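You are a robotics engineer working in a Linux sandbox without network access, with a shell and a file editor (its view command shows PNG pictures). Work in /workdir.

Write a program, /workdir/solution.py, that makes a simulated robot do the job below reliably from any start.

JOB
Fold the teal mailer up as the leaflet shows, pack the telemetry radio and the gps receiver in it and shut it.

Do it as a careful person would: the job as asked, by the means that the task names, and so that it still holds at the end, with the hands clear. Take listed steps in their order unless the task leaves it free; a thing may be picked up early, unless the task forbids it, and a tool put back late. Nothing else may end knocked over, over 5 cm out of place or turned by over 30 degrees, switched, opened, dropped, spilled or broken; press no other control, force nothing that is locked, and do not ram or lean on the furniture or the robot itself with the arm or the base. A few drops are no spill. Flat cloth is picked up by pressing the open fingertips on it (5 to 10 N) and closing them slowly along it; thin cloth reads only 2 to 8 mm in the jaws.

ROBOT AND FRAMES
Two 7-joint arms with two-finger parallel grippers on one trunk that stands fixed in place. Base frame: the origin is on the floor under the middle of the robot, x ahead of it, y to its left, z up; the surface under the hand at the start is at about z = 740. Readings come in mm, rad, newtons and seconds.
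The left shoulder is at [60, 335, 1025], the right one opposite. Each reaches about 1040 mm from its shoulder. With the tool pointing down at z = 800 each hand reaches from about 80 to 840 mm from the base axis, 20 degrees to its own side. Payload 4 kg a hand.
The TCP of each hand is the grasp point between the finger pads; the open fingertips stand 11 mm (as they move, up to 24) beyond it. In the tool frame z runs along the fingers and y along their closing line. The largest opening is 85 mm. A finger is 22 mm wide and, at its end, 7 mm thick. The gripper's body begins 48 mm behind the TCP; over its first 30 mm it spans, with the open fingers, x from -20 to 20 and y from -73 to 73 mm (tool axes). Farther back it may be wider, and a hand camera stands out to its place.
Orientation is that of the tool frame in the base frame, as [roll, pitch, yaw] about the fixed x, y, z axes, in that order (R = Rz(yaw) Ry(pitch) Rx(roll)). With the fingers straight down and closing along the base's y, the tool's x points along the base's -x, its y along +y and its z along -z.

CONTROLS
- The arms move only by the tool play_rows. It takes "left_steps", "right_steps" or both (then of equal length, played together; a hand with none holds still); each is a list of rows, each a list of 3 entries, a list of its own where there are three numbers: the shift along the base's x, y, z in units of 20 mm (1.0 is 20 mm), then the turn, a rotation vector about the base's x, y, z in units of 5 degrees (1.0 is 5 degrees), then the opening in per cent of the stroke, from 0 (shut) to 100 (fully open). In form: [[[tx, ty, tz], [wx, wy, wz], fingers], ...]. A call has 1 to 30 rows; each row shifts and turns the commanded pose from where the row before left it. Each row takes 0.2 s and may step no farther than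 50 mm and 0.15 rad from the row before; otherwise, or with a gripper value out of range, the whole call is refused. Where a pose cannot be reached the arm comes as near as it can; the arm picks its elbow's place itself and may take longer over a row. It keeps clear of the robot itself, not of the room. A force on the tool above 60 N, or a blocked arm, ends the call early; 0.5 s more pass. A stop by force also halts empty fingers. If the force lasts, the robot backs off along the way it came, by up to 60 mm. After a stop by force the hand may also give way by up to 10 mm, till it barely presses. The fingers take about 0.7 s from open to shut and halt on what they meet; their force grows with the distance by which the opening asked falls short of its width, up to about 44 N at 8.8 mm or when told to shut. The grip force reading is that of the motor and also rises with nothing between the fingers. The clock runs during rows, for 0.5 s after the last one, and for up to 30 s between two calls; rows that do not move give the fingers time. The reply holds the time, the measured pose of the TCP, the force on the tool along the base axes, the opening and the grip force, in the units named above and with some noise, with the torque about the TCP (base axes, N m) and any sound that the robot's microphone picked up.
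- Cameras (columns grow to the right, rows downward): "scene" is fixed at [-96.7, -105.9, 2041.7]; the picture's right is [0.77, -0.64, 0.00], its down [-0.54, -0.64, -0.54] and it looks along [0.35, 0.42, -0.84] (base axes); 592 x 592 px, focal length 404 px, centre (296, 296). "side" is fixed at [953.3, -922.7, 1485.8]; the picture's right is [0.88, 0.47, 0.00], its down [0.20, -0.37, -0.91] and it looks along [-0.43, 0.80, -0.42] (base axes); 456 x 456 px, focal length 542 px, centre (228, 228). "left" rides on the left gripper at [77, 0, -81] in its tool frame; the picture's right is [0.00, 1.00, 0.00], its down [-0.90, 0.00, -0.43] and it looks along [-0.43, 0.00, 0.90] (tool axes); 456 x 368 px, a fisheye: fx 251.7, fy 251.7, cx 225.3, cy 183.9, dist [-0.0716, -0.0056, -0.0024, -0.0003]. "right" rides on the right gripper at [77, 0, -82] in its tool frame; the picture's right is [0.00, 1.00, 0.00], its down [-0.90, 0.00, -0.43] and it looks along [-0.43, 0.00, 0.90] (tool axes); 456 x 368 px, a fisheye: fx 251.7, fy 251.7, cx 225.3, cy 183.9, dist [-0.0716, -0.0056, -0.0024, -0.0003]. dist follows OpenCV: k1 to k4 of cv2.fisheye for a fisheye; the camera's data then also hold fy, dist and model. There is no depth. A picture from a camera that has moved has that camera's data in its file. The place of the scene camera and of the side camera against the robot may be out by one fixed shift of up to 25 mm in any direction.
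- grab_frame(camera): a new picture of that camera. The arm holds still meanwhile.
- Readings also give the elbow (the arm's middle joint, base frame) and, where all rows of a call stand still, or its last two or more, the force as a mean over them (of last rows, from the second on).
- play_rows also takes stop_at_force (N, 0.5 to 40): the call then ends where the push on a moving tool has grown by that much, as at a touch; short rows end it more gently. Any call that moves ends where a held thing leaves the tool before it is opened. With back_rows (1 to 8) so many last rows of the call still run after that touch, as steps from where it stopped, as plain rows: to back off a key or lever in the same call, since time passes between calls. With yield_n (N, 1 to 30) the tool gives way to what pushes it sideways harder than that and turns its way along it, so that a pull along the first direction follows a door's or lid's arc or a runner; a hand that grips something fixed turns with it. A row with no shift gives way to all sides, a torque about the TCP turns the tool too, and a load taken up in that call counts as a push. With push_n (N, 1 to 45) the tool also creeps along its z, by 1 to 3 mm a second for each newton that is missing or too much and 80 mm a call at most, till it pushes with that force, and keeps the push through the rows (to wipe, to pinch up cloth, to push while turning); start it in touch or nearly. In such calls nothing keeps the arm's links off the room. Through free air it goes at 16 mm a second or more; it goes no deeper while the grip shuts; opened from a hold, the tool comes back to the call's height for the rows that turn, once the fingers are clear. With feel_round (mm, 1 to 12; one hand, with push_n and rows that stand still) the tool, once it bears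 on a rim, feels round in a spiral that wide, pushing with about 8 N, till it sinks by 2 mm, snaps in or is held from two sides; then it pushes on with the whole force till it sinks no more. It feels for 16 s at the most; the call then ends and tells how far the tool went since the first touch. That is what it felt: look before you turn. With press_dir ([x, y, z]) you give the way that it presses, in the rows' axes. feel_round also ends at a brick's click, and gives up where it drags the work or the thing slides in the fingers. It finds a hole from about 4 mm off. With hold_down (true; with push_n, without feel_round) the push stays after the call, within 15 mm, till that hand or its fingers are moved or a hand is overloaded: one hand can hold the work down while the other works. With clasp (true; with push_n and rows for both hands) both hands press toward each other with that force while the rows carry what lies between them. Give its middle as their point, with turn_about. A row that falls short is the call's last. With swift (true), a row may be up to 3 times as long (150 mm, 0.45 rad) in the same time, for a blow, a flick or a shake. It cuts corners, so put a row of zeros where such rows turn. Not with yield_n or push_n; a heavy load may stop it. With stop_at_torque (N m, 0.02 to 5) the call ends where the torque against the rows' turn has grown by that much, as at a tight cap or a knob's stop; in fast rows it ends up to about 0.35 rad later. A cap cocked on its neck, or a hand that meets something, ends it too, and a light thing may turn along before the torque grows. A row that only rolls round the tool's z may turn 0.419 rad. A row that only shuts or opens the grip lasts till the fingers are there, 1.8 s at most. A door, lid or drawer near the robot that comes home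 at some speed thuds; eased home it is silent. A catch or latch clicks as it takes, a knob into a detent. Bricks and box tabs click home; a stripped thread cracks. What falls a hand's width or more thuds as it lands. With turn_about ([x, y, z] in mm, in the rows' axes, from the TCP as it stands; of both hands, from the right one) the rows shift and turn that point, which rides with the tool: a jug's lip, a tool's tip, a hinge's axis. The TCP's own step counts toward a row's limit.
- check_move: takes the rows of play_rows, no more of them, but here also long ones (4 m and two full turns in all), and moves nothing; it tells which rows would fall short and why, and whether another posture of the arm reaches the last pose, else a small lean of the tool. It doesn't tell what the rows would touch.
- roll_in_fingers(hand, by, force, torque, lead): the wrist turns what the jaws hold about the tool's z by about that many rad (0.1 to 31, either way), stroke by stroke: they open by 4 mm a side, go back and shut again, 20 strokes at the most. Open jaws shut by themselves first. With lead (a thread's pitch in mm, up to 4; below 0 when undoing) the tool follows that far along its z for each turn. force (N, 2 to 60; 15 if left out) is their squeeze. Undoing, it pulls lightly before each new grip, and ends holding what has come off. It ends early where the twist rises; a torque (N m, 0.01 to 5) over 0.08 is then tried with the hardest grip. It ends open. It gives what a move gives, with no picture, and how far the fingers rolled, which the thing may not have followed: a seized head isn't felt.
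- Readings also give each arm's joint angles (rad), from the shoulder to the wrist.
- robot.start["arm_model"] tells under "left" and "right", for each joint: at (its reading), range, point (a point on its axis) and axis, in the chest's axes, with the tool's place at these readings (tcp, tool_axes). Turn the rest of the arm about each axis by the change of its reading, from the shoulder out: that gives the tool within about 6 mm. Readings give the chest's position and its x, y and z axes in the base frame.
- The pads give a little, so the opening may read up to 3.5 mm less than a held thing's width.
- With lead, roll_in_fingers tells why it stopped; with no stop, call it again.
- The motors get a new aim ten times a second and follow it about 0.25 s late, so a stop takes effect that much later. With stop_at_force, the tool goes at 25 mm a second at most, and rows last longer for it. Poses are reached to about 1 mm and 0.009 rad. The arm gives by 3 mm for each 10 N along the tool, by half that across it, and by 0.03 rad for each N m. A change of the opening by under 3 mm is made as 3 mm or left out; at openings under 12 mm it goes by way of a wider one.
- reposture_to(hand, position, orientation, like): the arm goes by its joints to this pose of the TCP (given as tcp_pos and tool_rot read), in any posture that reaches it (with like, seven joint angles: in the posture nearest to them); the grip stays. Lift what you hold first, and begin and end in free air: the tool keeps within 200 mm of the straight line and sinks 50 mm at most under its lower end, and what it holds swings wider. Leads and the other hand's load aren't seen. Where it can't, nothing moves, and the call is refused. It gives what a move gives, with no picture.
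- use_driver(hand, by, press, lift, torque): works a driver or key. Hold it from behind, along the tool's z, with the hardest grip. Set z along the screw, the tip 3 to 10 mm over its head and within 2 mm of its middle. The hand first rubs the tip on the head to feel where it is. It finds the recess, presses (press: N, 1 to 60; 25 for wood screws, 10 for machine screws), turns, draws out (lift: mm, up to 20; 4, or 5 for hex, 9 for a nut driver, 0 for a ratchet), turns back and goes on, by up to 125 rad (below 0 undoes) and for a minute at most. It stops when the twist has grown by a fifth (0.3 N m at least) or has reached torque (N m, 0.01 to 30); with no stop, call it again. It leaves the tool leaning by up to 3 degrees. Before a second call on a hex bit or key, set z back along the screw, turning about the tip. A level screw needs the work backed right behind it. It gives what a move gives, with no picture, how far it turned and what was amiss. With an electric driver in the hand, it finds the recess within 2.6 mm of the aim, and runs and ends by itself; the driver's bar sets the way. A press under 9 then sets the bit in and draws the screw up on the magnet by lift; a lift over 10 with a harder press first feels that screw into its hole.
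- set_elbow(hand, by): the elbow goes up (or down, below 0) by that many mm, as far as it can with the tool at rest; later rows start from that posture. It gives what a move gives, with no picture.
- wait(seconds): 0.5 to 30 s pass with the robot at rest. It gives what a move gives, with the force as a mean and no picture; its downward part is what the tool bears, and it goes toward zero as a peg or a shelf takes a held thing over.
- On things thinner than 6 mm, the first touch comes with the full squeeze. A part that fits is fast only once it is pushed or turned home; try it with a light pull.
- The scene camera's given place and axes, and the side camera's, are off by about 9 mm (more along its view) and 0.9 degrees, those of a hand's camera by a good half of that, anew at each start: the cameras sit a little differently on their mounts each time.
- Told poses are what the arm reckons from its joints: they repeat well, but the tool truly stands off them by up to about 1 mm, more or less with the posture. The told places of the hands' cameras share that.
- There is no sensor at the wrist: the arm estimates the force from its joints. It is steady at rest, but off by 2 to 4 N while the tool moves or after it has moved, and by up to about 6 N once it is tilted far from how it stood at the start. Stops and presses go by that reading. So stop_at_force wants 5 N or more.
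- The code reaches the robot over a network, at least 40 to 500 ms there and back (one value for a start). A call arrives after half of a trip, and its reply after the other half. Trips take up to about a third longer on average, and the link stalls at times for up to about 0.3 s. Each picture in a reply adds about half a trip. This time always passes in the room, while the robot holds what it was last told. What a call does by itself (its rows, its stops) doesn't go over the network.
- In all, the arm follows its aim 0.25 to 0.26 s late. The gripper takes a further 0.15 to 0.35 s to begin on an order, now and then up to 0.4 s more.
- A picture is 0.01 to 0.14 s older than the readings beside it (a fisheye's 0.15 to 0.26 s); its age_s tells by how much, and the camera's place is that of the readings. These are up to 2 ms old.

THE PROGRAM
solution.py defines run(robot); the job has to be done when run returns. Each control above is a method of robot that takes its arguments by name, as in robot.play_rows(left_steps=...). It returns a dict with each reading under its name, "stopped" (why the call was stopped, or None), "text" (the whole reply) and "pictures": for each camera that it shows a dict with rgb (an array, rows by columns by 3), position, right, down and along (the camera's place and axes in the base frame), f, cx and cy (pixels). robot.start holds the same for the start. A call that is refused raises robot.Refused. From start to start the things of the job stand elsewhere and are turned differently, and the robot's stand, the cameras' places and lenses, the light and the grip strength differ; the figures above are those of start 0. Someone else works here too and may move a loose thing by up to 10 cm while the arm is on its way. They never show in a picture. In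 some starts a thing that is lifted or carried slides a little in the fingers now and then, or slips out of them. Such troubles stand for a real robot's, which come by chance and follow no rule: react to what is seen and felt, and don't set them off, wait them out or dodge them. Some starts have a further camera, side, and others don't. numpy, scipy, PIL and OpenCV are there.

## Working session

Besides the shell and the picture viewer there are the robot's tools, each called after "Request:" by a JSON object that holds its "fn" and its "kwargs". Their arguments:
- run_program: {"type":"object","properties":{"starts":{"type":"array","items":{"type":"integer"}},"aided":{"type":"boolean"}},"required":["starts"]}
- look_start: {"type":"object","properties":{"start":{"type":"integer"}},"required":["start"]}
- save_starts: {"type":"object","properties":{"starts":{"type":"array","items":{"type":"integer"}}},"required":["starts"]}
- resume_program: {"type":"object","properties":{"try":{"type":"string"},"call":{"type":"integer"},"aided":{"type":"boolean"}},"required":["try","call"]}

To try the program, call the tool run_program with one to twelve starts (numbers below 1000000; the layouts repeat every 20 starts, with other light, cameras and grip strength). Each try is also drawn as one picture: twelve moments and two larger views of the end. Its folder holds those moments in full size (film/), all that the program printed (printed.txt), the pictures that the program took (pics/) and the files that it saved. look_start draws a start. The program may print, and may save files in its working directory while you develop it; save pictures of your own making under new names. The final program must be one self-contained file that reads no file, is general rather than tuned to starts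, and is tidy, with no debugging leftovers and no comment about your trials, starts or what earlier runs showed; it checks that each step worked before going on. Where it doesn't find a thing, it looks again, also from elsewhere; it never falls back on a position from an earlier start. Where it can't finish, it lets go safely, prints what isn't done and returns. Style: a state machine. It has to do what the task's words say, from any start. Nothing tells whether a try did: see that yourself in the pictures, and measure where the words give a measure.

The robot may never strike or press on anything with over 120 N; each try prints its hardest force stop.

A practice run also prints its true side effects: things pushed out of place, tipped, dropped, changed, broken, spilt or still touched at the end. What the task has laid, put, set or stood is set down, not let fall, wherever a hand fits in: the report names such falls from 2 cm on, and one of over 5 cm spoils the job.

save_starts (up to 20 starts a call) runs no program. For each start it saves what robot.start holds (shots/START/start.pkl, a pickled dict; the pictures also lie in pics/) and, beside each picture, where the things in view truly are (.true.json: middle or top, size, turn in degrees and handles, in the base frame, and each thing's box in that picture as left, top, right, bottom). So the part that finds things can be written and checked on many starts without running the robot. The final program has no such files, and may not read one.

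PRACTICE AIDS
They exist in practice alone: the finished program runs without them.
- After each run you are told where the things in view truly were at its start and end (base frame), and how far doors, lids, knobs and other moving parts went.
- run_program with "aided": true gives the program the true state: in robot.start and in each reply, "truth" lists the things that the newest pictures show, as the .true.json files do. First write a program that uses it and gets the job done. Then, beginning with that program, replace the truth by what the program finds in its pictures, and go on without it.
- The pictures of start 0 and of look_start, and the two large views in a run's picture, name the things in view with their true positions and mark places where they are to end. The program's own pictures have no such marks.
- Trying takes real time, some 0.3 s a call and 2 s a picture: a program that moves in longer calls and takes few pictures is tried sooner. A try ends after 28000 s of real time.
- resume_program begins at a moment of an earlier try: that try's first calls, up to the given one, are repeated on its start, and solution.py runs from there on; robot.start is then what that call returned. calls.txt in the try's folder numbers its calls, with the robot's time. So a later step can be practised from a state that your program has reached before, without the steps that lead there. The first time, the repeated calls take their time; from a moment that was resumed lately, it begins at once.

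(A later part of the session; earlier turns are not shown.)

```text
truly, at the end (base frame, mm): teal mailer middle [509.0, 5.0, 741.0], turned -93.0 degrees; telemetry radio middle [505.0, 26.0, 751.0], turned -148.0 degrees; teal mailer inside top [513.0, 5.0, 743.0], turned -93.0 degrees; gps receiver middle [521.0, -21.0, 751.0], turned 129.0 degrees; teal mailer right wall top middle [505.0, -80.0, 800.0], turned to 91.0 degrees (shut 90.0, open 0.0); teal mailer left wall top middle [513.0, 90.0, 801.0], turned to 87.8 degrees (shut 90.0, open 0.0); teal mailer right outer wall middle [505.0, -84.0, 771.0], turned to 89.5 degrees (shut 90.0, open 0.0); teal mailer left outer wall middle [514.0, 93.0, 771.0], turned to 89.5 degrees (shut 90.0, open 0.0); teal mailer right back ear middle [534.0, -82.0, 769.0], turned to 89.5 degrees (shut 90.0, open 0.0); teal mailer left back ear middle [543.0, 88.0, 769.0], turned to 89.5 degrees (shut 90.0, open 0.0); teal mailer right lid wing middle [506.0, -67.0, 777.0], turned to 103.3 degrees (shut 90.0, open 0.0); teal mailer right inner wall middle [505.0, -76.0, 771.0], turned to 88.3 degrees (shut 90.0, open 0.0); teal mailer left lid wing middle [514.0, 78.0, 777.0], turned to 101.2 degrees (shut 90.0, open 0.0); teal mailer left inner wall middle [513.0, 86.0, 772.0], turned to 91.5 degrees (shut 90.0, open 0.0); teal mailer right front ear middle [474.0, -79.0, 770.0], turned to 89.5 degrees (shut 90.0, open 0.0); teal mailer left front ear middle [483.0, 92.0, 770.0], turned to 89.5 degrees (shut 90.0, open 0.0)
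truly, parts that move: teal mailer right front ear turns from 90 (shut) to 0 (open) degrees: -0 at the start, -17.1 to 166.9 on the way, 89.5 at the end; teal mailer left lid wing turns from 90 (shut) to 0 (open) degrees: 0 at the start, 0 to 172 on the way, 101.2 at the end; teal mailer front wall turns from 90 (shut) to 0 (open) degrees: 0 at the start, 0 to 142.5 on the way, 89.2 at the end; teal mailer right outer wall turns from 90 (shut) to 0 (open) degrees: -0 at the start, -0 to 90.6 on the way, 89.5 at the end; teal mailer right wall top turns from 90 (shut) to 0 (open) degrees: 0 at the start, 0 to 92.2 on the way, 91 at the end; teal mailer right inner wall turns from 90 (shut) to 0 (open) degrees: 0 at the start, 0 to 132.3 on the way, 88.3 at the end; teal mailer left back ear turns from 90 (shut) to 0 (open) degrees: 0 at the start, -18 to 161.6 on the way, 89.5 at the end; teal mailer tuck flap turns from 90 (shut) to 0 (open) degrees: -0 at the start, -0 to 112.1 on the way, 88.3 at the end
survey
park telemetry radio
slide
slide
slide
slide
slide
bend tuck
raise lid
slide
bend front
raise front
bend inner right
bend inner left
fold ears left
right walls left
roll wall left
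fold ears right
roll wall right
pack telemetry radio
pack gps receiver
fold first wing
fold wing and tuck
shut lid
press lid
The mailer is folded, packed and shut.

start 228: the program ran to its end; ended at 975 s after 410 calls; force stops 0; side effects: none; picture: runs/070_start228/film.png
truly, at the start (base frame, mm): teal mailer middle [535.0, 170.0, 741.0], turned -141.0 degrees; telemetry radio middle [590.0, 368.0, 748.0], turned 14.0 degrees; teal mailer inside top [538.0, 167.0, 743.0], turned -141.0 degrees; gps receiver middle [492.0, -306.0, 748.0], turned 169.0 degrees; teal mailer left front ear middle [568.0, 302.0, 741.0], turned to -0.0 degrees (shut 90.0, open 0.0); teal mailer front wall middle [483.0, 235.0, 741.0], turned to 0.0 degrees (shut 90.0, open 0.0); teal mailer left outer wall middle [627.0, 245.0, 741.0], turned to -0.0 degrees (shut 90.0, open 0.0); teal mailer left wall top middle [652.0, 265.0, 741.0], turned to 0.0 degrees (shut 90.0, open 0.0); teal mailer left inner wall middle [677.0, 286.0, 741.0], turned to 0.0 degrees (shut 90.0, open 0.0); teal mailer right front ear middle [399.0, 165.0, 741.0], turned to -0.0 degrees (shut 90.0, open 0.0); teal mailer right lid wing middle [563.0, -21.0, 741.0], turned to 0.0 degrees (shut 90.0, open 0.0); teal mailer right back ear middle [503.0, 38.0, 741.0], turned to 0.0 degrees (shut 90.0, open 0.0); teal mailer left back ear middle [671.0, 175.0, 741.0], turned to 0.0 degrees (shut 90.0, open 0.0); teal mailer right inner wall middle [393.0, 55.0, 741.0], turned to 0.0 degrees (shut 90.0, open 0.0); teal mailer right wall top middle [418.0, 75.0, 741.0], turned to 0.0 degrees (shut 90.0, open 0.0); teal mailer back wall middle [588.0, 105.0, 741.0], turned to -0.0 degrees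 (shut 90.0, open 0.0)
truly, at the end (base frame, mm): teal mailer middle [513.0, 5.0, 741.0], turned -91.0 degrees; telemetry radio middle [516.0, 34.0, 751.0], turned 32.0 degrees; teal mailer inside top [517.0, 5.0, 743.0], turned -91.0 degrees; gps receiver middle [526.0, -24.0, 751.0], turned -173.0 degrees; teal mailer left wall top middle [514.0, 90.0, 801.0], turned to 88.4 degrees (shut 90.0, open 0.0); teal mailer right wall top middle [511.0, -80.0, 800.0], turned to 92.1 degrees (shut 90.0, open 0.0); teal mailer left outer wall middle [514.0, 93.0, 771.0], turned to 89.5 degrees (shut 90.0, open 0.0); teal mailer right outer wall middle [511.0, -84.0, 771.0], turned to 89.5 degrees (shut 90.0, open 0.0); teal mailer left back ear middle [544.0, 89.0, 769.0], turned to 89.5 degrees (shut 90.0, open 0.0); teal mailer left lid wing middle [515.0, 78.0, 777.0], turned to 101.0 degrees (shut 90.0, open 0.0); teal mailer left inner wall middle [514.0, 86.0, 772.0], turned to 90.9 degrees (shut 90.0, open 0.0); teal mailer right back ear middle [541.0, -81.0, 769.0], turned to 89.5 degrees (shut 90.0, open 0.0); teal mailer right lid wing middle [512.0, -67.0, 777.0], turned to 103.3 degrees (shut 90.0, open 0.0); teal mailer right inner wall middle [511.0, -77.0, 771.0], turned to 87.2 degrees (shut 90.0, open 0.0); teal mailer left front ear middle [484.0, 90.0, 770.0], turned to 89.5 degrees (shut 90.0, open 0.0); teal mailer right front ear middle [480.0, -80.0, 770.0], turned to 89.5 degrees (shut 90.0, open 0.0)
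truly, parts that move: teal mailer left front ear turns from 90 (shut) to 0 (open) degrees: -0 at the start, -16.9 to 162.5 on the way, 89.5 at the end; teal mailer front wall turns from 90 (shut) to 0 (open) degrees: 0 at the start, 0 to 142.4 on the way, 89.4 at the end; teal mailer left outer wall turns from 90 (shut) to 0 (open) degrees: -0 at the start, -0.1 to 90.8 on the way, 89.5 at the end; teal mailer left wall top turns from 90 (shut) to 0 (open) degrees: 0 at the start, 0 to 92.7 on the way, 88.4 at the end; teal mailer left inner wall turns from 90 (shut) to 0 (open) degrees: 0 at the start, 0 to 130.9 on the way, 90.9 at the end; teal mailer right front ear turns from 90 (shut) to 0 (open) degrees: -0 at the start, -16.9 to 163.9 on the way, 89.5 at the end; teal mailer right lid wing turns from 90 (shut) to 0 (open) degrees: 0 at the start, -17.3 to 172 on the way, 103.3 at the end; teal mailer right back ear turns from 90 (shut) to 0 (open) degrees: 0 at the start, -19.7 to 165.3 on the way, 89.5 at the end
survey
park gps receiver
park telemetry radio
slide
slide
bend tuck
raise lid
slide
bend front
bend front
raise front
slide
bend inner right
bend inner left
fold ears left
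right walls left
roll wall left
fold ears right
roll wall right
pack telemetry radio
pack gps receiver
fold first wing
fold wing and tuck
shut lid
press lid
The mailer is folded, packed and shut.

start 229: the program ran to its end; ended at 774 s after 350 calls; force stops 0; side effects: none; picture: runs/070_start229/film.png
truly, at the start (base frame, mm): teal mailer middle [493.0, 52.0, 741.0], turned -97.0 degrees; telemetry radio middle [593.0, 336.0, 748.0], turned -71.0 degrees; teal mailer inside top [497.0, 52.0, 743.0], turned -97.0 degrees; gps receiver middle [533.0, -284.0, 748.0], turned 85.0 degrees; teal mailer left inner wall middle [514.0, 234.0, 741.0], turned to 0.0 degrees (shut 90.0, open 0.0); teal mailer left wall top middle [510.0, 202.0, 741.0], turned to 0.0 degrees (shut 90.0, open 0.0); teal mailer left outer wall middle [506.0, 169.0, 741.0], turned to -0.0 degrees (shut 90.0, open 0.0); teal mailer left front ear middle [424.0, 169.0, 741.0], turned to -0.0 degrees (shut 90.0, open 0.0); teal mailer left back ear middle [587.0, 151.0, 741.0], turned to 0.0 degrees (shut 90.0, open 0.0); teal mailer right inner wall middle [472.0, -130.0, 741.0], turned to 0.0 degrees (shut 90.0, open 0.0); teal mailer right wall top middle [476.0, -98.0, 741.0], turned to 0.0 degrees (shut 90.0, open 0.0); teal mailer front wall middle [410.0, 62.0, 741.0], turned to 0.0 degrees (shut 90.0, open 0.0); teal mailer right outer wall middle [479.0, -65.0, 741.0], turned to -0.0 degrees (shut 90.0, open 0.0); teal mailer right front ear middle [399.0, -47.0, 741.0], turned to -0.0 degrees (shut 90.0, open 0.0); teal mailer left lid wing middle [669.0, 131.0, 741.0], turned to 0.0 degrees (shut 90.0, open 0.0); teal mailer back wall middle [576.0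, 43.0, 741.0], turned to -0.0 degrees (shut 90.0, open 0.0)
truly, at the end (base frame, mm): teal mailer middle [506.0, 10.0, 741.0], turned -96.0 degrees; telemetry radio middle [506.0, 29.0, 751.0], turned -152.0 degrees; teal mailer inside top [510.0, 10.0, 743.0], turned -96.0 degrees; gps receiver middle [518.0, -20.0, 751.0], turned 74.0 degrees; teal mailer left wall top middle [515.0, 95.0, 801.0], turned to 87.9 degrees (shut 90.0, open 0.0); teal mailer right wall top middle [497.0, -75.0, 800.0], turned to 91.6 degrees (shut 90.0, open 0.0); teal mailer left outer wall middle [516.0, 98.0, 771.0], turned to 89.5 degrees (shut 90.0, open 0.0); teal mailer right outer wall middle [497.0, -78.0, 771.0], turned to 89.5 degrees (shut 90.0, open 0.0); teal mailer left back ear middle [545.0, 92.0, 769.0], turned to 89.5 degrees (shut 90.0, open 0.0); teal mailer right back ear middle [527.0, -78.0, 769.0], turned to 89.5 degrees (shut 90.0, open 0.0); teal mailer left lid wing middle [515.0, 83.0, 777.0], turned to 100.7 degrees (shut 90.0, open 0.0); teal mailer left inner wall middle [515.0, 91.0, 772.0], turned to 91.4 degrees (shut 90.0, open 0.0); teal mailer right lid wing middle [499.0, -62.0, 777.0], turned to 103.3 degrees (shut 90.0, open 0.0); teal mailer right inner wall middle [497.0, -71.0, 771.0], turned to 87.7 degrees (shut 90.0, open 0.0); teal mailer right front ear middle [467.0, -71.0, 770.0], turned to 89.5 degrees (shut 90.0, open 0.0); teal mailer left front ear middle [485.0, 98.0, 770.0], turned to 89.5 degrees (shut 90.0, open 0.0)
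truly, parts that move: teal mailer left inner wall turns from 90 (shut) to 0 (open) degrees: 0 at the start, 0 to 131.1 on the way, 91.4 at the end; teal mailer left wall top turns from 90 (shut) to 0 (open) degrees: 0 at the start, 0 to 92.1 on the way, 87.9 at the end; teal mailer left outer wall turns from 90 (shut) to 0 (open) degrees: -0 at the start, -0.1 to 90.9 on the way, 89.5 at the end; teal mailer left front ear turns from 90 (shut) to 0 (open) degrees: -0 at the start, -18.2 to 158.9 on the way, 89.5 at the end; teal mailer left back ear turns from 90 (shut) to 0 (open) degrees: 0 at the start, -17.7 to 162.9 on the way, 89.5 at the end; teal mailer right inner wall turns from 90 (shut) to 0 (open) degrees: 0 at the start, 0 to 134.7 on the way, 87.7 at the end; teal mailer right wall top turns from 90 (shut) to 0 (open) degrees: 0 at the start, 0 to 92.9 on the way, 91.6 at the end; teal mailer front wall turns from 90 (shut) to 0 (open) degrees: 0 at the start, 0 to 142.9 on the way, 89.2 at the end
survey
slide
bend tuck
raise lid
slide
bend front
raise front
bend inner right
bend inner left
fold ears left
right walls left
roll wall left
fold ears right
roll wall right
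pack telemetry radio
pack gps receiver
fold first wing
fold wing and tuck
shut lid
press lid
The mailer is folded, packed and shut.
```

View /workdir/runs/070_start225/film.png

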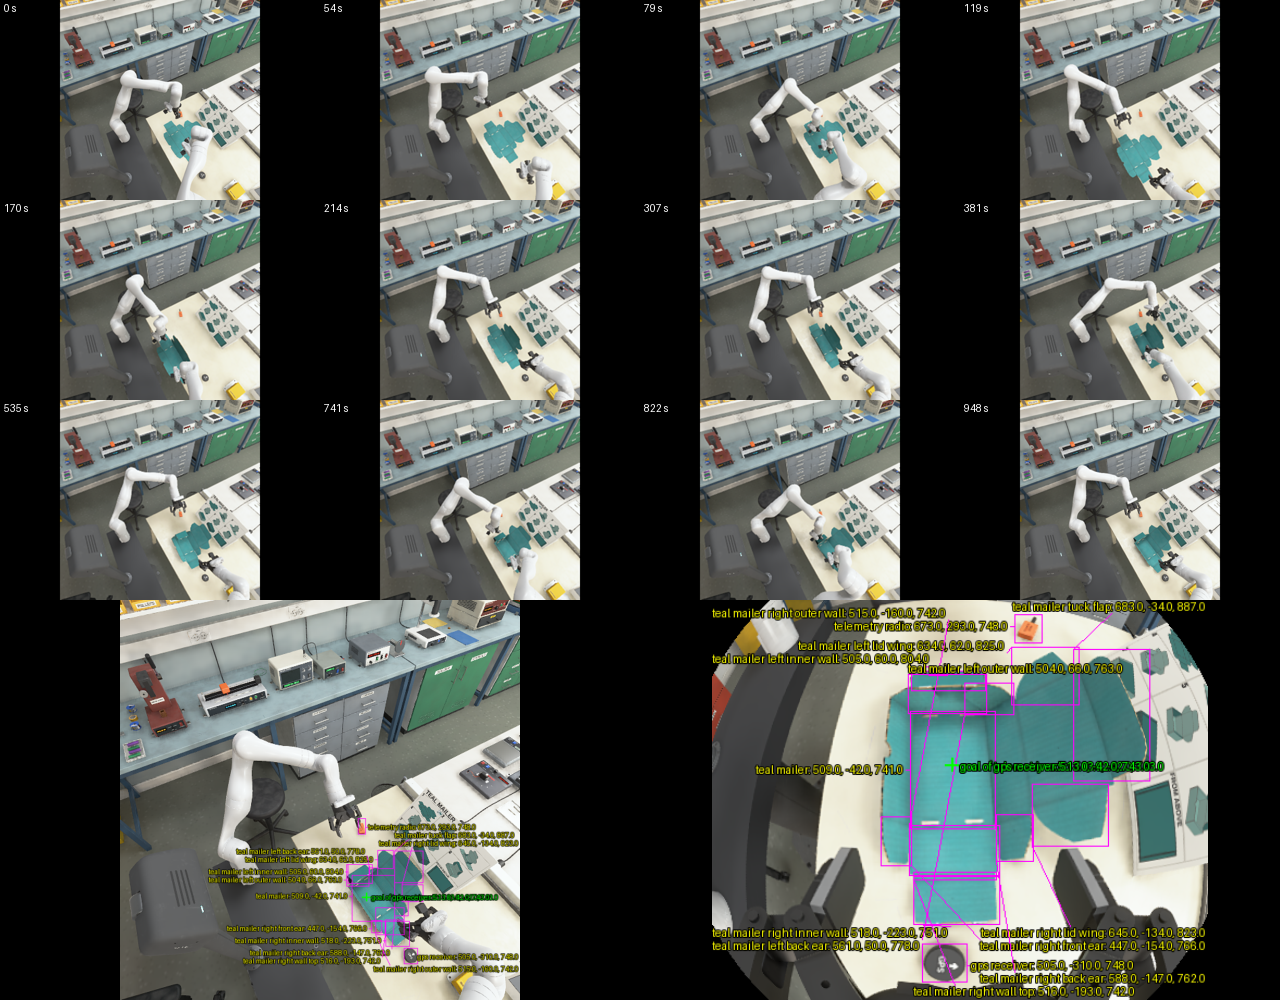

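```bash
cd /workdir && cat src/a_base.py src/b_model.py
```

```text
"""Fold the teal mailer, pack the telemetry radio and the gps receiver in it, and shut it.

Lengths are in mm and angles in degrees. The bench frame has its origin on the table's plane under
the robot, x to the right, y ahead and z up. The mailer's frame has its origin under the middle of
its floor and y toward the lid. Strokes are written for the right side and mirrored for the left.
"""
import itertools
import re
from collections import Counter, namedtuple

import cv2
import numpy as np
from scipy import ndimage
from scipy.spatial.transform import Rotation

RIGHT, LEFT = 1, -1
HAND = {RIGHT: 'right', LEFT: 'left'}
UP = np.array([0.0, 0.0, 1.0])
BENCH_AXES = np.array([[0.0, 1.0, 0.0], [-1.0, 0.0, 0.0], [0.0, 0.0, 1.0]])
BENCH_ORIGIN = np.array([0.0, 0.0, 740.0])
STROKE = 85.0
FINGER_HALF_WIDTH, FINGER_THICKNESS = 11.0, 7.2


class Trouble(Exception):
    """A step did not go as it should; the state machine looks again and decides what to do."""


# ---------------------------------------------------------------- geometry

def vec(*parts):
    return np.array(parts, float)


def unit(v):
    return np.asarray(v, float) / np.linalg.norm(v)


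def sind(a):
    return np.sin(np.radians(a))


def cosd(a):
    return np.cos(np.radians(a))


def heading(v):
    return np.degrees(np.arctan2(v[1], v[0]))


def wrap(a):
    return (a + 180.0) % 360.0 - 180.0


def turn(axis, angle):
    x, y, z = unit(axis)
    cross = np.array([[0, -z, y], [z, 0, -x], [-y, x, 0]])
    return np.eye(3) + sind(angle) * cross + (1 - cosd(angle)) * cross @ cross


def stance(lean=0.0, toward=0.0, camera=-90.0):
    """Tool axes: fingers down and the camera at that heading, then the wrist leant toward a heading."""
    down = np.array([[cosd(camera), sind(camera), 0], [sind(camera), -cosd(camera), 0], [0, 0, -1]])
    return turn((-sind(toward), cosd(toward), 0), lean) @ down


def tip_reach(gap):
    """How far the fingertips stand beyond the TCP at this opening."""
    return np.sqrt(57.49 ** 2 - (gap / 2 - 5.7) ** 2) - 33.0


def tip_radius(axes, direction, gap=0.0):
    """How far the fingertips' corners stand out from their middle along a direction."""
    return (FINGER_HALF_WIDTH * abs(direction @ axes[:, 0])
            + (gap / 2 + FINGER_THICKNESS) * abs(direction @ axes[:, 1]))


class Way(namedtuple('Way', 'tip axes gap')):
    """A pose of a hand: the point between its fingertips, its axes and its opening."""

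    def __new__(cls, tip, axes, gap=0.0):
        return super().__new__(cls, np.asarray(tip, float), axes, float(gap))

    def by(self, x=0.0, y=0.0, z=0.0, gap=None):
        return Way(self.tip + (x, y, z), self.axes, self.gap if gap is None else gap)

    def on(self, side):
        flip = vec(side, 1, 1)
        return Way(self.tip * flip, flip[:, None] * self.axes * vec(1, side, 1), self.gap)

    def placed(self, pose):
        spin = turn(UP, pose[2])
        return Way(spin @ self.tip + (pose[0], pose[1], 0), spin @ self.axes, self.gap)

    @property
    def tcp(self):
        return self.tip - self.axes[:, 2] * tip_reach(self.gap)


def placed(points, pose):
    """Points of a frame with this pose (x, y, heading), in the frame around it."""
    points = np.asarray(points, float)
    n = points.shape[-1]
    return points @ turn(UP, pose[2])[:n, :n].T + vec(pose[0], pose[1], 0)[:n]


def inverse(pose):
    return vec(*placed(-np.asarray(pose[:2], float), (0, 0, -pose[2])), -pose[2])


# ---------------------------------------------------------------- the arms

class Arms:
    """Turns hand poses in the bench frame into rows, and keeps track of what was last asked."""

    def __init__(self, robot):
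        self.robot = robot
        self.state = robot.start
        self.heard = ''
        self.aim = {}
        for side in HAND:
            self.aim[side] = self.measured(side)

    def measured(self, side):
        name = HAND[side]
        axes = BENCH_AXES.T @ Rotation.from_euler('xyz', self.state[name + '_tool_rot']).as_matrix()
        tcp = (self.state[name + '_tcp_pos'] - BENCH_ORIGIN) @ BENCH_AXES
        gap = float(np.clip(self.width(side), 0, STROKE))
        return Way(tcp + axes[:, 2] * tip_reach(gap), axes, gap)

    def width(self, side):
        return self.state[HAND[side] + '_width']

    def force(self, side):
        return np.asarray(self.state[HAND[side] + '_contact_force']) @ BENCH_AXES

    def settle(self, side):
        """Take the measured pose for the commanded one: right in free air and after a stop."""
        now, gap = self.measured(side), self.aim[side].gap
        self.aim[side] = Way(now.tcp + now.axes[:, 2] * tip_reach(gap), now.axes, gap)

    def call(self, control, **arguments):
        try:
            self.state = getattr(self.robot, control)(**arguments)
        except self.robot.Refused as refusal:
            raise Trouble(f'{control} is refused: {refusal}') from refusal
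        self.heard += ' '.join(re.findall(r'heard: (.*)', self.state['text'])) + ' '

    def wait(self, seconds):
        self.call('wait', seconds=seconds)

    @staticmethod
    def rows(start, path, step):
        """For each row: its entries, the pose that it ends in and the number of its waypoint."""
        out = []
        for number, way in enumerate(path):
            shift = way.tcp - start.tcp
            twist = Rotation.from_matrix(way.axes @ start.axes.T).as_rotvec()
            count = int(max(1, np.ceil(np.linalg.norm(shift) / step), np.ceil(np.linalg.norm(twist) / 0.13)))
            marks = np.round(np.outer(np.arange(count + 1) / count, shift), 1)
            for k in range(1, count + 1):
                axes = Rotation.from_rotvec(twist * k / count).as_matrix() @ start.axes
                end = Way(start.tcp + marks[k] + axes[:, 2] * tip_reach(way.gap), axes, way.gap)
                row = [(BENCH_AXES @ (marks[k] - marks[k - 1]) / 20).tolist(),
                       (BENCH_AXES @ np.degrees(twist) / count / 5).tolist(),
                       float(np.clip(100 * way.gap / STROKE, 0, 100))]
                out.append((row, end, number))
            start = out[-1][1]
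        return out

    def play(self, paths, step=40.0, free=False, carrying=False, touch=None):
        """Move one hand or both through waypoints. Returns False where a touch or a loss ended it."""
        paths = {side: list(path) for side, path in paths.items()}
        options = {'stop_at_force': touch} if touch else {}
        for _ in range(40):
            plans = {side: self.rows(self.aim[side], path, step) for side, path in paths.items()}
            longest = max(len(plan) for plan in plans.values())
            count = min(longest, 30)
            for plan in plans.values():
                row, end, number = plan[-1]
                plan += [([[0, 0, 0], [0, 0, 0], row[2]], end, number)] * (longest - len(plan))
            steps = {HAND[side] + '_steps': [p[0] for p in plan[:count]] for side, plan in plans.items()}
            self.call('play_rows', **steps, **options)
            text, stopped = self.state['text'], self.state['stopped']
            broke_off = re.search(r'stopped in row (\d+)', text)
            done = int(broke_off.group(1)) - 1 if stopped and broke_off else count
            for side, plan in plans.items():
                self.aim[side] = plan[min(done, count - 1)][1]
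                paths[side] = paths[side][plan[min(done, longest - 1)][2]:]
                if stopped or 'out of reach' in text:
                    self.settle(side)
            if stopped:
                self.bear_down_again([side for side in HAND if side not in paths])
            if 'held thing left' in text:
                if carrying:
                    return False
            elif stopped and touch:
                return False
            elif stopped or 'out of reach' in text:
                raise Trouble(str(stopped or 'a pose is out of reach'))
            elif count == longest:
                for side in paths if free else ():
                    self.settle(side)
                return True
        raise Trouble('a move does not come to its end')

    def bear_down_again(self, sides):
        """A stop also takes the load off a hand that was holding the work down."""
        for side in sides:
            aim = self.aim[side]
            if self.measured(side).tip[2] - aim.tip[2] > 4 and self.force(side)[2] < 9:
                self.settle(side)
                self.play({side: [aim] * 2}, step=4)

    def reposture(self, side, way, joints):
        """Go by the joints into the posture nearest to the given one."""
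        turned = Rotation.from_matrix(BENCH_AXES @ way.axes).as_euler('xyz')
        self.call('reposture_to', hand=HAND[side], position=(BENCH_AXES @ way.tcp + BENCH_ORIGIN).tolist(),
                  orientation=turned.tolist(), like=list(joints))
        self.settle(side)

    def picture(self, side):
        return self.robot.grab_frame(camera=HAND[side])['pictures'][HAND[side]]


def eye(target, axes, distance, gap=STROKE):
    """The hand's pose from which its camera sees a point well clear of the fingers."""
    return Way(target + axes @ (vec(-77, 0, 81 + tip_reach(gap)) - distance * unit((-0.2, 0, 1))), axes, gap)
from a_base import *
# ---------------------------------------------------------------- the mailer's shape

CARD = 2.7
Panel = namedtuple('Panel', 'parent hinge axis outline')


def cut_blank():
    """The panels as they lie flat, each with the crease that joins it to its parent."""
    def whole(*half):
        return np.array(list(half) + [(-x, y) for x, y in reversed(half)], float)

    panels = {
        'floor': Panel(None, None, None, whole((88.3, -54), (88.3, 54))),
        'front': Panel('floor', (0, -54), (-1, 0, 0),
                       whole((4.5, -102.5), (10, -108), (10.5, -112.5), (85, -112.5), (85, -54))),
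        'back': Panel('floor', (0, 54), (1, 0, 0), whole((85, 54), (85, 113))),
        'lid': Panel('back', (0, 113), (1, 0, 0), whole((77, 113), (77, 217.5))),
        'tuck': Panel('lid', (0, 217.5), (1, 0, 0), whole((72, 217.5), (72, 252), (67, 264), (54, 270))),
    }
    for side in HAND:
        for name, parent, outline in (
                ('front ear', 'front', [(85, -110.3), (110, -109), (134.2, -95), (134.2, -58), (85, -57)]),
                ('back ear', 'back', [(85, 57), (134.2, 58), (134.2, 95), (110, 109), (85, 110.3)]),
                ('outer', 'floor', [(88.3, -55), (147.3, -55), (147.3, 55), (88.3, 55)]),
                ('top', ('outer', side), [(147.3, -52), (154.2, -52), (154.2, 52), (147.3, 52)]),
                ('inner', ('top', side), [(154.2, -50), (211, -47), (211, 47), (154.2, 50)]),
                ('wing', 'lid', [(77, 115.3), (94, 121.5), (109, 133), (120, 147.5), (127, 163), (127, 193.5),
                                 (77, 211)])):
            outline = np.array(outline, float) * (side, 1)
            panels[name, side] = Panel(parent, (outline[0, 0], 0), (0, -side, 0), outline)
    return panels


PANELS = cut_blank()


def ears(side):
    return ('back ear', side), ('front ear', side)


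def lineage(name):
    return [name] + lineage(PANELS[name].parent) if name else []


def fold(angles):
    """For each panel, the turn and the shift that take it from the flat blank to its folded place."""
    frames = {'floor': (np.eye(3), np.zeros(3))}
    for name, panel in PANELS.items():
        if panel.parent:
            axes, origin = frames[panel.parent]
            spin, hinge = turn(panel.axis, angles.get(name, 0.0)), vec(*panel.hinge, CARD / 2)
            frames[name] = axes @ spin, origin + axes @ (hinge - spin @ hinge)
    return frames


def underside(angles, name, x, y):
    """A point of the face that lay on the table, and that face's outward normal."""
    axes, origin = fold(angles)[name]
    return axes @ vec(x, y, 0) + origin, -axes[:, 2]


def rim_samples(outline, spacing=5.0):
    """Points round a panel on both of its faces, each with a second one a little farther along."""
    pairs = []
    for a, b in zip(outline, np.roll(outline, -1, axis=0)):
        count = int(np.ceil(np.linalg.norm(b - a) / spacing))
        for point in a + np.outer((np.arange(count) + 0.5) / count, b - a):
            pairs += [[(*point, z), (*(point + unit(b - a)), z)] for z in (0, CARD)]
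    return np.array(pairs)


def face_samples(outline, spacing=24.0):
    grid, contour = spacing * (np.arange(-12, 12) + 0.5), outline.astype(np.float32)
    points = [(x, y, CARD / 2) for x in grid for y in grid if cv2.pointPolygonTest(contour, (x, y), False) > 0]
    return np.reshape(points, (-1, 3))


def hull_samples(outline, spacing=10.0):
    points = [a + (b - a) * k for a, b in zip(outline, np.roll(outline, -1, axis=0))
              for k in np.linspace(0, 1, int(np.ceil(np.linalg.norm(b - a) / spacing)), endpoint=False)]
    return np.array([[(*p, z) for p in points] for z in (0, CARD)])


RIMS = {name: rim_samples(panel.outline) for name, panel in PANELS.items()}
FACES = {name: face_samples(panel.outline) for name, panel in PANELS.items()}
HULLS = {name: hull_samples(panel.outline) for name, panel in PANELS.items()}
PLATES = {name: hull_samples(panel.outline, 30.0).mean(axis=0) for name, panel in PANELS.items()}


class Shape(namedtuple('Shape', 'pose angles')):
    """The mailer as it stands: its pose on the bench and the angles of its creases."""

    def points(self, samples, names=PANELS):
        frames = fold(self.angles)
        return [placed(samples[name] @ frames[name][0].T + frames[name][1], self.pose) for name in names]

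    def holds(self, points):
        """Whether points lie over the floor or the walls round it."""
        return (np.abs(placed(np.asarray(points)[..., :2], inverse(self.pose))) < (98, 64)).all(axis=-1)

    def bent(self, angles):
        return Shape(self.pose, {**self.angles, **angles})

    def angle(self, name):
        return self.angles.get(name, 0.0)
```

```bash
cd /workdir && cat src/c_sight.py src/d_bench.py
```

```text
from b_model import *
# ---------------------------------------------------------------- pictures

def balanced(rgb):
    """A picture without its colour cast: the table, where it is bright but not burnt out, becomes grey."""
    high, low = rgb.max(axis=2), rgb.min(axis=2)
    table = (high - low < 0.35 * high) & (low > 0.72 * np.percentile(low, 92)) & (high < 250)
    if table.sum() < 1000:
        return rgb
    tint = np.median(rgb[table], axis=0)
    return rgb * (tint.mean() / tint)


class View:
    """A picture from a hand's camera. The mount is that camera's shared, self-calibrated correction."""

    def __init__(self, picture, side, mount):
        self.side, self.mount = side, mount
        axes = np.column_stack([picture['right'], picture['down'], picture['along']])
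        self.axes = Rotation.from_matrix(BENCH_AXES.T @ axes).as_matrix()
        self.place = (np.asarray(picture['position']) - BENCH_ORIGIN) @ BENCH_AXES
        self.focal = vec(picture['f'], picture.get('fy', picture['f']))
        self.centre = vec(picture['cx'], picture['cy'])
        self.lens = np.append(picture['dist'][::-1], 1.0)
        self.rgb = balanced(picture['rgb'].astype(np.float32))
        red, green, blue = cv2.split(cv2.GaussianBlur(self.rgb, (0, 0), 0.8))
        high, low = np.maximum.reduce([red, green, blue]), np.minimum.reduce([red, green, blue])
        self.teal = (np.minimum(green, blue) - red > 0.24 * (high + 20)) & (blue < 1.35 * green)
        pale = (high - low < 0.26 * high) & (low > 90)
        self.level = float(np.percentile(low[pale], 85)) if pale.sum() > 2000 else 200.0
        self.bare = pale & (low > 0.58 * self.level)
        warmth = red - blue
        self.orange = (warmth > 0.28 * (high + 20)) & (np.abs(green - blue - 0.36 * warmth) < 0.3 * warmth)
        self.neutral = np.clip((0.22 - (green - red) / (green + 8)) / 0.1, 0, 1) * ~self.orange
        self.evidence = self.teal.astype(np.float32) - self.bare

    def project(self, points, mount=None):
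        mount = self.mount if mount is None else mount
        twist = Rotation.from_rotvec(mount[3:], degrees=True).as_matrix()
        local = ((points - self.place) @ self.axes - mount[:3]) @ twist
        radius = np.hypot(local[..., 0], local[..., 1]) + 1e-9
        angle = np.minimum(np.arctan2(radius, local[..., 2]), 1.45)
        scale = angle * np.polyval(self.lens, angle ** 2) / radius
        return self.centre + self.focal * local[..., :2] * scale[..., None]

    def sees(self, pixels):
        size = vec(self.rgb.shape[1], self.rgb.shape[0])
        inside = ((pixels > 3) & (pixels < size - 4)).all(axis=-1)
        return inside & (np.linalg.norm((pixels - self.centre) / self.focal, axis=-1) < 0.86)

    def read(self, image, pixels):
        values = ndimage.map_coordinates(np.asarray(image, np.float32), [pixels[..., 1], pixels[..., 0]], order=1)
        return values * self.sees(pixels)

    def silhouette(self, shape, scale=1):
        mask = np.zeros((self.rgb.shape[0] * scale, self.rgb.shape[1] * scale), np.uint8)
        for hull in shape.points(HULLS):
            under, over = np.round(((self.project(hull) + 0.5) * scale - 0.5) * 16).astype(np.int32)
            for face in (under, over):
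                cv2.fillPoly(mask, [face], 1, shift=4)
            for quad in np.stack([under, over, np.roll(over, 1, 0), np.roll(under, 1, 0)], axis=1):
                cv2.fillConvexPoly(mask, quad, 1, shift=4)
        return mask

    def cover(self, shape, names, mask=None):
        """The pixels that some panels cover, roughly but fast, added to those of a mask."""
        mask = np.zeros(self.teal.shape, np.uint8) if mask is None else mask.copy()
        for plate in shape.points(PLATES, names):
            corners = [np.round(self.project(plate) * 16).astype(np.int32)]
            cv2.fillPoly(mask, corners, 1, shift=4)
        return mask

    def agreement(self, mask):
        """Teal pixels less bare ones under a mask."""
        return float(cv2.sumElems(self.evidence * mask)[0])

    def match_outline(self, shape, reach):
        """Pair the points of the shape's silhouette with the nearest edges between card and table."""
        pairs = self.project(np.concatenate(shape.points(RIMS)))
        pixels, along = pairs[:, 0], pairs[:, 1] - pairs[:, 0]
        normals = along[:, ::-1] * (1, -1) / (np.linalg.norm(along, axis=1, keepdims=True) + 1e-9)
        mask = self.silhouette(shape, 3)

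        def covered(offset):
            spot = np.round((pixels + normals * offset + 0.5) * 3 - 0.5).astype(int)
            return mask[np.clip(spot[:, 1], 0, mask.shape[0] - 1), np.clip(spot[:, 0], 0, mask.shape[1] - 1)] > 0

        normals[covered(1.5)] *= -1
        outer = ~covered(0.6) & ~covered(2) & ~covered(4) & covered(-1.5) & covered(-3.5)
        index = np.flatnonzero(outer & self.sees(pixels) & (np.linalg.norm(along, axis=1) > 0.2))
        pixels, normals = pixels[index], normals[index]
        offsets = np.arange(-reach - 2.5, reach + 2.6, 0.5)
        profile = self.read(self.rgb[..., 0], pixels[:, None] + normals[:, None] * offsets[:, None])
        slope = np.maximum(np.gradient(profile, axis=1), 0)
        peak = 5 + np.argmax((slope * np.exp(-0.5 * (offsets / reach) ** 2))[:, 5:-5], axis=1)
        window = peak[:, None] + np.arange(-4, 5)
        weights = np.take_along_axis(slope, window, axis=1)
        found = pixels + normals * ((weights * offsets[window]).sum(axis=1) / (weights.sum(axis=1) + 1e-6))[:, None]
        good = ((weights.sum(axis=1) > 0.2 * self.level) & (self.read(self.bare, found + 3 * normals) > 0.5)
                & (np.maximum(*(self.read(self.teal, found - k * normals) for k in (2.5, 5))) > 0.5))
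        return index[good], normals[good], found[good]


Fit = namedtuple('Fit', 'shape edges share')


def refine(views, shape, creases=(), calibrate=False, reaches=(9, 5, 3, 2)):
    """Fit the pose, some creases and, on demand, the cameras' mounts to the outlines in the views."""
    mounts = {view.side: view.mount for view in views} if calibrate else {}
    first = np.concatenate([shape.pose, [shape.angle(name) for name in creases], [0.0], *mounts.values()])
    prior = first * (np.arange(len(first)) < 3 + len(creases))
    spread = np.concatenate([(30, 30, 15), [6.0] * len(creases), [0.3], (3, 3, 3, 0.4, 0.4, 0.4) * len(mounts)])

    def shape_of(x):
        return Shape(x[:3], {**shape.angles, **dict(zip(creases, x[3:]))})

    def mounts_of(x):
        return dict(zip(mounts, x[4 + len(creases):].reshape(-1, 6)))

    def misses(x):
        points, trial = np.concatenate(shape_of(x).points(RIMS))[:, 0], mounts_of(x)
        return np.concatenate([((view.project(points[index], trial.get(view.side)) - found) * normals).sum(axis=1)
                               for view, (index, normals, found) in zip(views, matches)]) + x[3 + len(creases)]

    x = first.copy()
    for reach in reaches:
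        matches = [view.match_outline(shape_of(x), reach) for view in views]
        miss = misses(x)
        slopes = np.column_stack([(misses(x + step) - miss) / 0.01 for step in 0.01 * np.eye(len(x))])
        change = np.zeros(len(x))
        for width in (reach, reach / 2, reach / 4, reach / 4):
            weighted = slopes.T / (1 + ((miss + slopes @ change) / width) ** 2) ** 2
            change = -np.linalg.solve(weighted @ slopes + np.diag(spread ** -2.0),
                                      weighted @ miss + (x - prior) / spread ** 2)
        x += change
        for side, mount in mounts_of(x).items():
            mounts[side][:] = mount
    shape = shape_of(x)
    matches = [view.match_outline(shape, 8) for view in views]
    close = np.abs(misses(x)) < 1.5
    return Fit(shape, int(close.sum()), float(close.sum() / max(len(close), 1)))


def merit(views, fit):
    """How well a fit covers the teal, keeps off the bare table and lies on the edges between them."""
    return sum(view.agreement(view.cover(fit.shape, PANELS)) for view in views) + 3 * fit.edges


def search(views, shape, reach, swing):
    """Find the shape within some reach and swing of its pose, by how much of it falls on teal."""
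    points = np.concatenate(Shape((0, 0, 0), shape.angles).points(FACES))
    images = [cv2.GaussianBlur(view.evidence, (0, 0), 2) for view in views]

    def best(pose, reach, swing, step, twist):
        grid = np.arange(-reach, reach + 0.1, step)
        shifts = np.stack(np.meshgrid(pose[0] + grid, pose[1] + grid, 0), axis=-1).reshape(-1, 1, 3)
        for angle in pose[2] + np.arange(-swing, swing + 0.1, twist):
            cloud = placed(points, (0, 0, angle)) + shifts
            scores = sum(view.read(image, view.project(cloud)).sum(axis=1) for view, image in zip(views, images))
            yield scores.max(), (*shifts[scores.argmax(), 0, :2], wrap(angle))

    starts = []
    for _, pose in sorted(best(shape.pose, reach, swing, 20, 10), reverse=True):
        if len(starts) < 4 and all(abs(wrap(pose[2] - other[2])) > 25 for other in starts):
            starts.append(pose)
    fits = [refine(views, Shape(vec(*max(best(pose, 20, 9, 5, 3))[1]), shape.angles)) for pose in starts]
    return max(fits, key=lambda fit: merit(views, fit))


def scan(views, shape, names):
    """The angles of some creases that agree best with the views; where they cannot tell, the expected ones."""
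    moving = [name for name in PANELS if set(lineage(name)) & set(names)]
    fixed = [view.cover(shape, [name for name in PANELS if name not in moving]) for view in views]
    expected = vec(*map(shape.angle, names))

    def score(angles):
        bent = shape.bent(dict(zip(names, angles)))
        return (sum(view.agreement(view.cover(bent, moving, mask)) for view, mask in zip(views, fixed))
                - 2 * np.abs(angles - expected).sum())

    def round_about(centre, offsets):
        return [centre + step for step in itertools.product(offsets, repeat=len(names))]

    rough = sorted(round_about(0 * expected, np.arange(0, 113, 7.0)), key=score)[-3:] + [expected]
    best = max((angles for centre in rough for angles in round_about(centre, (-4, -2, 0, 2, 4))), key=score)
    return shape.bent(dict(zip(names, best)))


def measure(views, shape, doubtful):
    """The mailer's shape, from about where it should be and with some creases in doubt."""
    chain = [name for name in ('back', 'lid') if name in doubtful]
    groups = [chain] * bool(chain) + [[name] for name in PANELS if name in doubtful and name not in chain]

    def fitted(seen, reaches):
        creases = [name for name in doubtful if name in chain or seen.angle(name) > 2]
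        return refine(views, seen, creases, reaches=reaches)

    def scanned(fit):
        seen = Shape(fit.shape.pose, shape.angles)
        for names in groups:
            seen = scan(views, seen, names)
        return fitted(seen, (6, 4, 3, 2))

    fits = []
    for reach, share in ((0, 0.75), (140, 0.55)):
        fits.append(search(views, shape, reach, 40) if reach else fitted(shape, (14, 9, 5, 3, 2)))
        for _ in range(2):
            fits.append(scanned(fits[-1]))
        fit = max(fits, key=lambda fit: merit(views, fit))
        if fit.edges > 60 and fit.share > share:
            return fit.shape
    raise Trouble('the mailer is not seen where and as it should be')
from c_sight import *
# ---------------------------------------------------------------- the bench and the loose things

CELL = 5.0
GRID = np.stack(np.meshgrid(np.arange(-650, 651, CELL), np.arange(100, 1001, CELL)), axis=-1)


def lifted(points, z):
    return np.concatenate([points, np.full(points.shape[:-1] + (1,), float(z))], axis=-1)


def on_grid(field, points):
    cells = (np.asarray(points, float)[..., :2] - GRID[0, 0]) / CELL
    values = ndimage.map_coordinates(field.astype(np.float32), cells.reshape(-1, 2).T[::-1], order=1)
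    return values.reshape(cells.shape[:-1])


def footprint(shape):
    mask = np.zeros(GRID.shape[:2], np.uint8)
    for hull in shape.points(HULLS):
        cv2.fillPoly(mask, [np.round((hull[0, :, :2] - GRID[0, 0]) / CELL).astype(np.int32)], 1)
    return mask > 0


def distance_to(mask, cell=CELL):
    return ndimage.distance_transform_edt(~mask) * cell


def parts_of(mask, least):
    labels = ndimage.label(mask)[0]
    return [labels == k for k in np.flatnonzero(np.bincount(labels.ravel()) >= least) if k > 0]


def convex(mask):
    hull = cv2.convexHull(np.argwhere(mask)[:, ::-1].astype(np.int32))
    return cv2.fillConvexPoly(np.zeros(mask.shape, np.uint8), hull, 1) > 0


def vote(views, feature, points, shown=lambda view: np.ones(view.teal.shape)):
    """The share of the views that show a feature at each point."""
    yes = seen = 0
    for view in views:
        pixels = view.project(points)
        visible = view.read(shown(view), pixels)
        yes, seen = yes + visible * view.read(feature(view), pixels), seen + visible
    return yes / np.maximum(seen, min(len(views), 2.5))


def unhidden(view):
    return ~ndimage.binary_dilation(view.rgb.max(axis=2) < 0.3 * view.level, iterations=5)


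def plain(view):
    return view.bare & (ndimage.gaussian_gradient_magnitude(np.log(view.rgb.min(axis=2) + 20), 1.0) < 0.018)


def blackish(view):
    """Dark grey pixels, less those of the fingers, which rise from the picture's lower edge."""
    dark = np.clip((0.85 - view.rgb.max(axis=2) / view.level) / 0.3, 0, 1) * view.neutral
    lower = dark[int(0.56 * len(dark)):]
    labels = ndimage.label(lower > 0.3)[0]
    lower[np.isin(labels, labels[-1]) & (labels > 0)] = 0
    return dark


class Bench:
    """For each spot, how far it lies within the table's edges, and how far from what must not be touched."""

    def __init__(self, views, shape):
        self.blank, ground = distance_to(footprint(shape)), lifted(GRID, 0)
        self.plain = vote(views, plain, ground, unhidden) > 0.55
        self.printed = (vote(views, lambda view: view.teal, ground, unhidden) > 0.4) & (self.blank > 20)
        table = convex(self.stretch(self.plain))
        self.inland = distance_to(~table) - distance_to(table)
        self.mark_clutter([])

    def holds(self, points):
        return on_grid(self.inland, points) > 0

    def stretch(self, mask):
        """The wide parts of a mask that adjoin the blank."""
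        cores = [part for part in parts_of(distance_to(~mask) > 22, 60) if self.blank[part].min() < 45]
        if not cores:
            raise Trouble('no bare table is seen round the mailer')
        return distance_to(np.logical_or.reduce(cores)) <= 27

    def mark_clutter(self, items):
        free = self.plain | (self.blank <= 12) | (self.inland <= 12)
        for item in items:
            free |= item.distance(GRID) < 20
        clutter = parts_of((self.inland > 12) & ~self.stretch(free) | self.printed, 60)
        self.clear = distance_to(np.logical_or.reduce(clutter)) if clutter else np.full(free.shape, 999.0)


Kind = namedtuple('Kind', 'name width back front')
RADIO = Kind('telemetry radio', 32.0, 29.5, 65.5)
GPS = Kind('gps receiver', 52.0, 26.0, 26.0)
ITEM_HEIGHT = 15.0


class Item(namedtuple('Item', 'kind pose')):
    """A thing to pack. Its pose is the middle of its body and the heading of its antenna, if it has one."""

    def distance(self, points):
        local = placed(points, inverse(self.pose))
        radius = self.kind.width / 2
        along = local[..., 0] - np.clip(local[..., 0], radius - self.kind.back, self.kind.front - radius)
        return np.hypot(along, local[..., 1]) - radius

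    def least(self, field):
        """The least value of a field over the bench under the item."""
        return float(np.min(field[self.distance(GRID) < CELL], initial=99))


def spot_receiver(views, grid, cell, allowed):
    """The receiver is a dark disc with something else round it."""
    steps = cell * np.arange(-round(36 / cell), round(36 / cell) + 1)
    radius = np.hypot(*np.meshgrid(steps, steps))
    disc, ring = (radius < 26) * (radius + 10), (radius > 27) * (radius < 35.0)
    images, scores = [], []
    for view in views:
        pixels = view.project(grid)
        images.append(view.read(blackish(view), pixels))
        scores.append(cv2.filter2D(images[-1], -1, disc / disc.sum())
                      - cv2.filter2D(np.where(view.sees(pixels), images[-1], 1), -1, ring / ring.sum()))
    score = np.sort(scores, axis=0)[-2:].mean(axis=0) * allowed
    if score.max() < 0.42:
        return None
    peak = np.unravel_index(score.argmax(), score.shape)
    best = np.argsort([image[peak] for image in scores])[-2:]
    span = np.linalg.norm(grid - grid[peak], axis=-1)
    blob = (np.mean([images[k] for k in best], axis=0) > 0.5) & (span < 42) | (span < 18)
    blob = distance_to(distance_to(~ndimage.binary_fill_holes(blob), cell) > 12, cell) < 12
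    return vec(*grid[blob][:, :2].mean(axis=0), 0)


def spot_radio(views, grid, cell, allowed):
    """The radio is an orange oblong with a black antenna at one end."""
    mask = ndimage.binary_closing((vote(views, lambda view: view.orange, grid) > 0.5) & allowed, iterations=2)
    candidates = []
    for part in parts_of(ndimage.binary_fill_holes(mask), 1000 / cell ** 2):
        points = grid[part][:, :2]
        spread, axes = np.linalg.eigh(np.cov(points.T))
        wrong = np.abs(np.log(np.sqrt(12 * spread) / (RADIO.width + 2, 2 * RADIO.back + 2))).sum()
        candidates.append((wrong, *points.mean(axis=0), heading(axes[:, 1])))
    if not candidates or min(candidates)[0] > 0.6:
        return None
    pose = vec(*min(candidates)[1:])
    ends = placed([[(way * k, 0, grid[0, 0, 2]) for k in range(36, 62, 2)] for way in (1, -1)], pose)
    ahead, behind = vote(views, blackish, ends).sum(axis=1)
    return vec(*pose[:2], wrap(pose[2] + 180 * (behind > ahead)))


def spot(views, kind, centre, reach, place, rest=0.0):
    """Find an item on the bench or in the mailer, within some reach of a point and at some height."""
    cell = max(1.0, reach / 200)
    steps = np.arange(-reach, reach, cell)
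    grid = lifted(np.stack(np.meshgrid(centre[0] + steps, centre[1] + steps), axis=-1), rest + ITEM_HEIGHT / 2)
    pose = (spot_radio if kind == RADIO else spot_receiver)(views, grid, cell, place.holds(grid))
    return None if pose is None else Item(kind, pose)


# ---------------------------------------------------------------- where to work

SHOULDER, WRIST_BEHIND_TIP = vec(335, 60, 285), 333.0
BLANK = Shape(vec(0, 0, 0), {})
BLANK_MIDDLE, BLANK_RADIUS = vec(0, 50), 233.0


def strain(way, side):
    """By how much a pose has the wrist too far from the shoulder or too near to it."""
    span = np.linalg.norm(way.tip - way.axes[:, 2] * WRIST_BEHIND_TIP - SHOULDER * (side, 1, 1))
    return max(span - 708, 290 - span, 0)


def shortfall(field, points, margin):
    return float(np.maximum(margin - on_grid(field, points), 0).max())


def outline(shape):
    return np.concatenate([hull[0, ::2, :2] for hull in shape.points(HULLS)])


def poses_between(start, end):
    """The blank's poses on its way, turning about its middle."""
    a, b, angle = placed(BLANK_MIDDLE, start), placed(BLANK_MIDDLE, end), wrap(end[2] - start[2])
    count = int(max(np.linalg.norm(b - a) / 10, abs(angle) / 3)) + 2
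    return [about(a + k * (b - a), start[2] + k * angle) for k in np.linspace(0, 1, count)]


def about(middle, angle):
    return vec(*(middle - placed(BLANK_MIDDLE, (0, 0, angle))), wrap(angle))


def lid_station(bench):
    """Where the blank lies, and which hand works, while the lid is raised from beyond its far edge."""
    rim = np.concatenate([outline(BLANK), [(x, 305) for x in range(-80, 81, 40)]])

    def cost(choice):
        side, pose = choice
        ways = {side: Way((-45, 290, 0), stance()), -side: Way((141, -23, 0), stance(45, 0, 180))}
        faults = (shortfall(bench.clear, placed(rim, pose), 12)
                  + shortfall(bench.inland, placed([(-side * 141, -45), (side * 88, -30)], pose), 10)
                  + sum(strain(way.on(hand).placed(pose), hand) for hand, way in ways.items()))
        return 5 * faults + 0.15 * abs(pose[0]) + 0.2 * abs(pose[1] - 400) + 2 * abs(pose[2])

    return min(((side, vec(x, y, -side * angle)) for side in HAND for x in range(-180, 181, 20)
                for y in range(320, 481, 10) for angle in (-6, 0, 6, 12, 18)), key=cost)


def wall_station(bench):
    """Where the mailer stands while its walls are folded, with table under the fingertips round it."""
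    def cost(pose):
        faults = (shortfall(bench.clear, placed([(x, y) for x in (-250, 0, 250) for y in (0, 150)], pose), 25)
                  + shortfall(bench.inland, placed([(-240, 0), (240, 0), (-50, -128), (50, -128)], pose), 8))
        return 5 * faults + 0.15 * abs(pose[0]) + 0.5 * abs(pose[1] - 495) + 2 * abs(pose[2])

    return min((vec(x, y, angle) for x in range(-120, 121, 10) for y in range(465, 536, 10)
                for angle in range(-12, 13, 4)), key=cost)


def route(bench, shape, goal):
    """Poses to slide the mailer through: straight there, or by way of a spot with room to turn."""
    def room(start, end):
        return min(on_grid(bench.clear, outline(Shape(pose, shape.angles))).min() for pose in poses_between(start, end))

    if abs(wrap(goal[2] - shape.pose[2])) < 15 or room(shape.pose, goal) >= min(20, room(shape.pose, shape.pose)):
        return [goal]
    middle = (placed(BLANK_MIDDLE, shape.pose) + placed(BLANK_MIDDLE, goal)) / 2
    faults = np.maximum(BLANK_RADIUS + 25 - bench.clear, 0) + np.maximum(150 - bench.inland, 0)
    hub = GRID.reshape(-1, 2)[np.argmin(5 * faults + np.linalg.norm(GRID - middle, axis=-1))]
    return [about(hub, shape.pose[2]), about(hub, goal[2]), goal]


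def elbow_room(shape, legs, stations):
    """For each spot, the room left by the mailer's way and by the fingers round it at its stations."""
    poses = [pose for start, end in zip([shape.pose] + legs, legs) for pose in poses_between(start, end)]
    swept = np.logical_or.reduce([footprint(Shape(pose, shape.angles)) for pose in poses + [shape.pose]])
    worked = np.logical_or.reduce([footprint(Shape(pose, shape.angles)) for pose in stations])
    return np.minimum(distance_to(swept) - 20, distance_to(worked) - 45)
```

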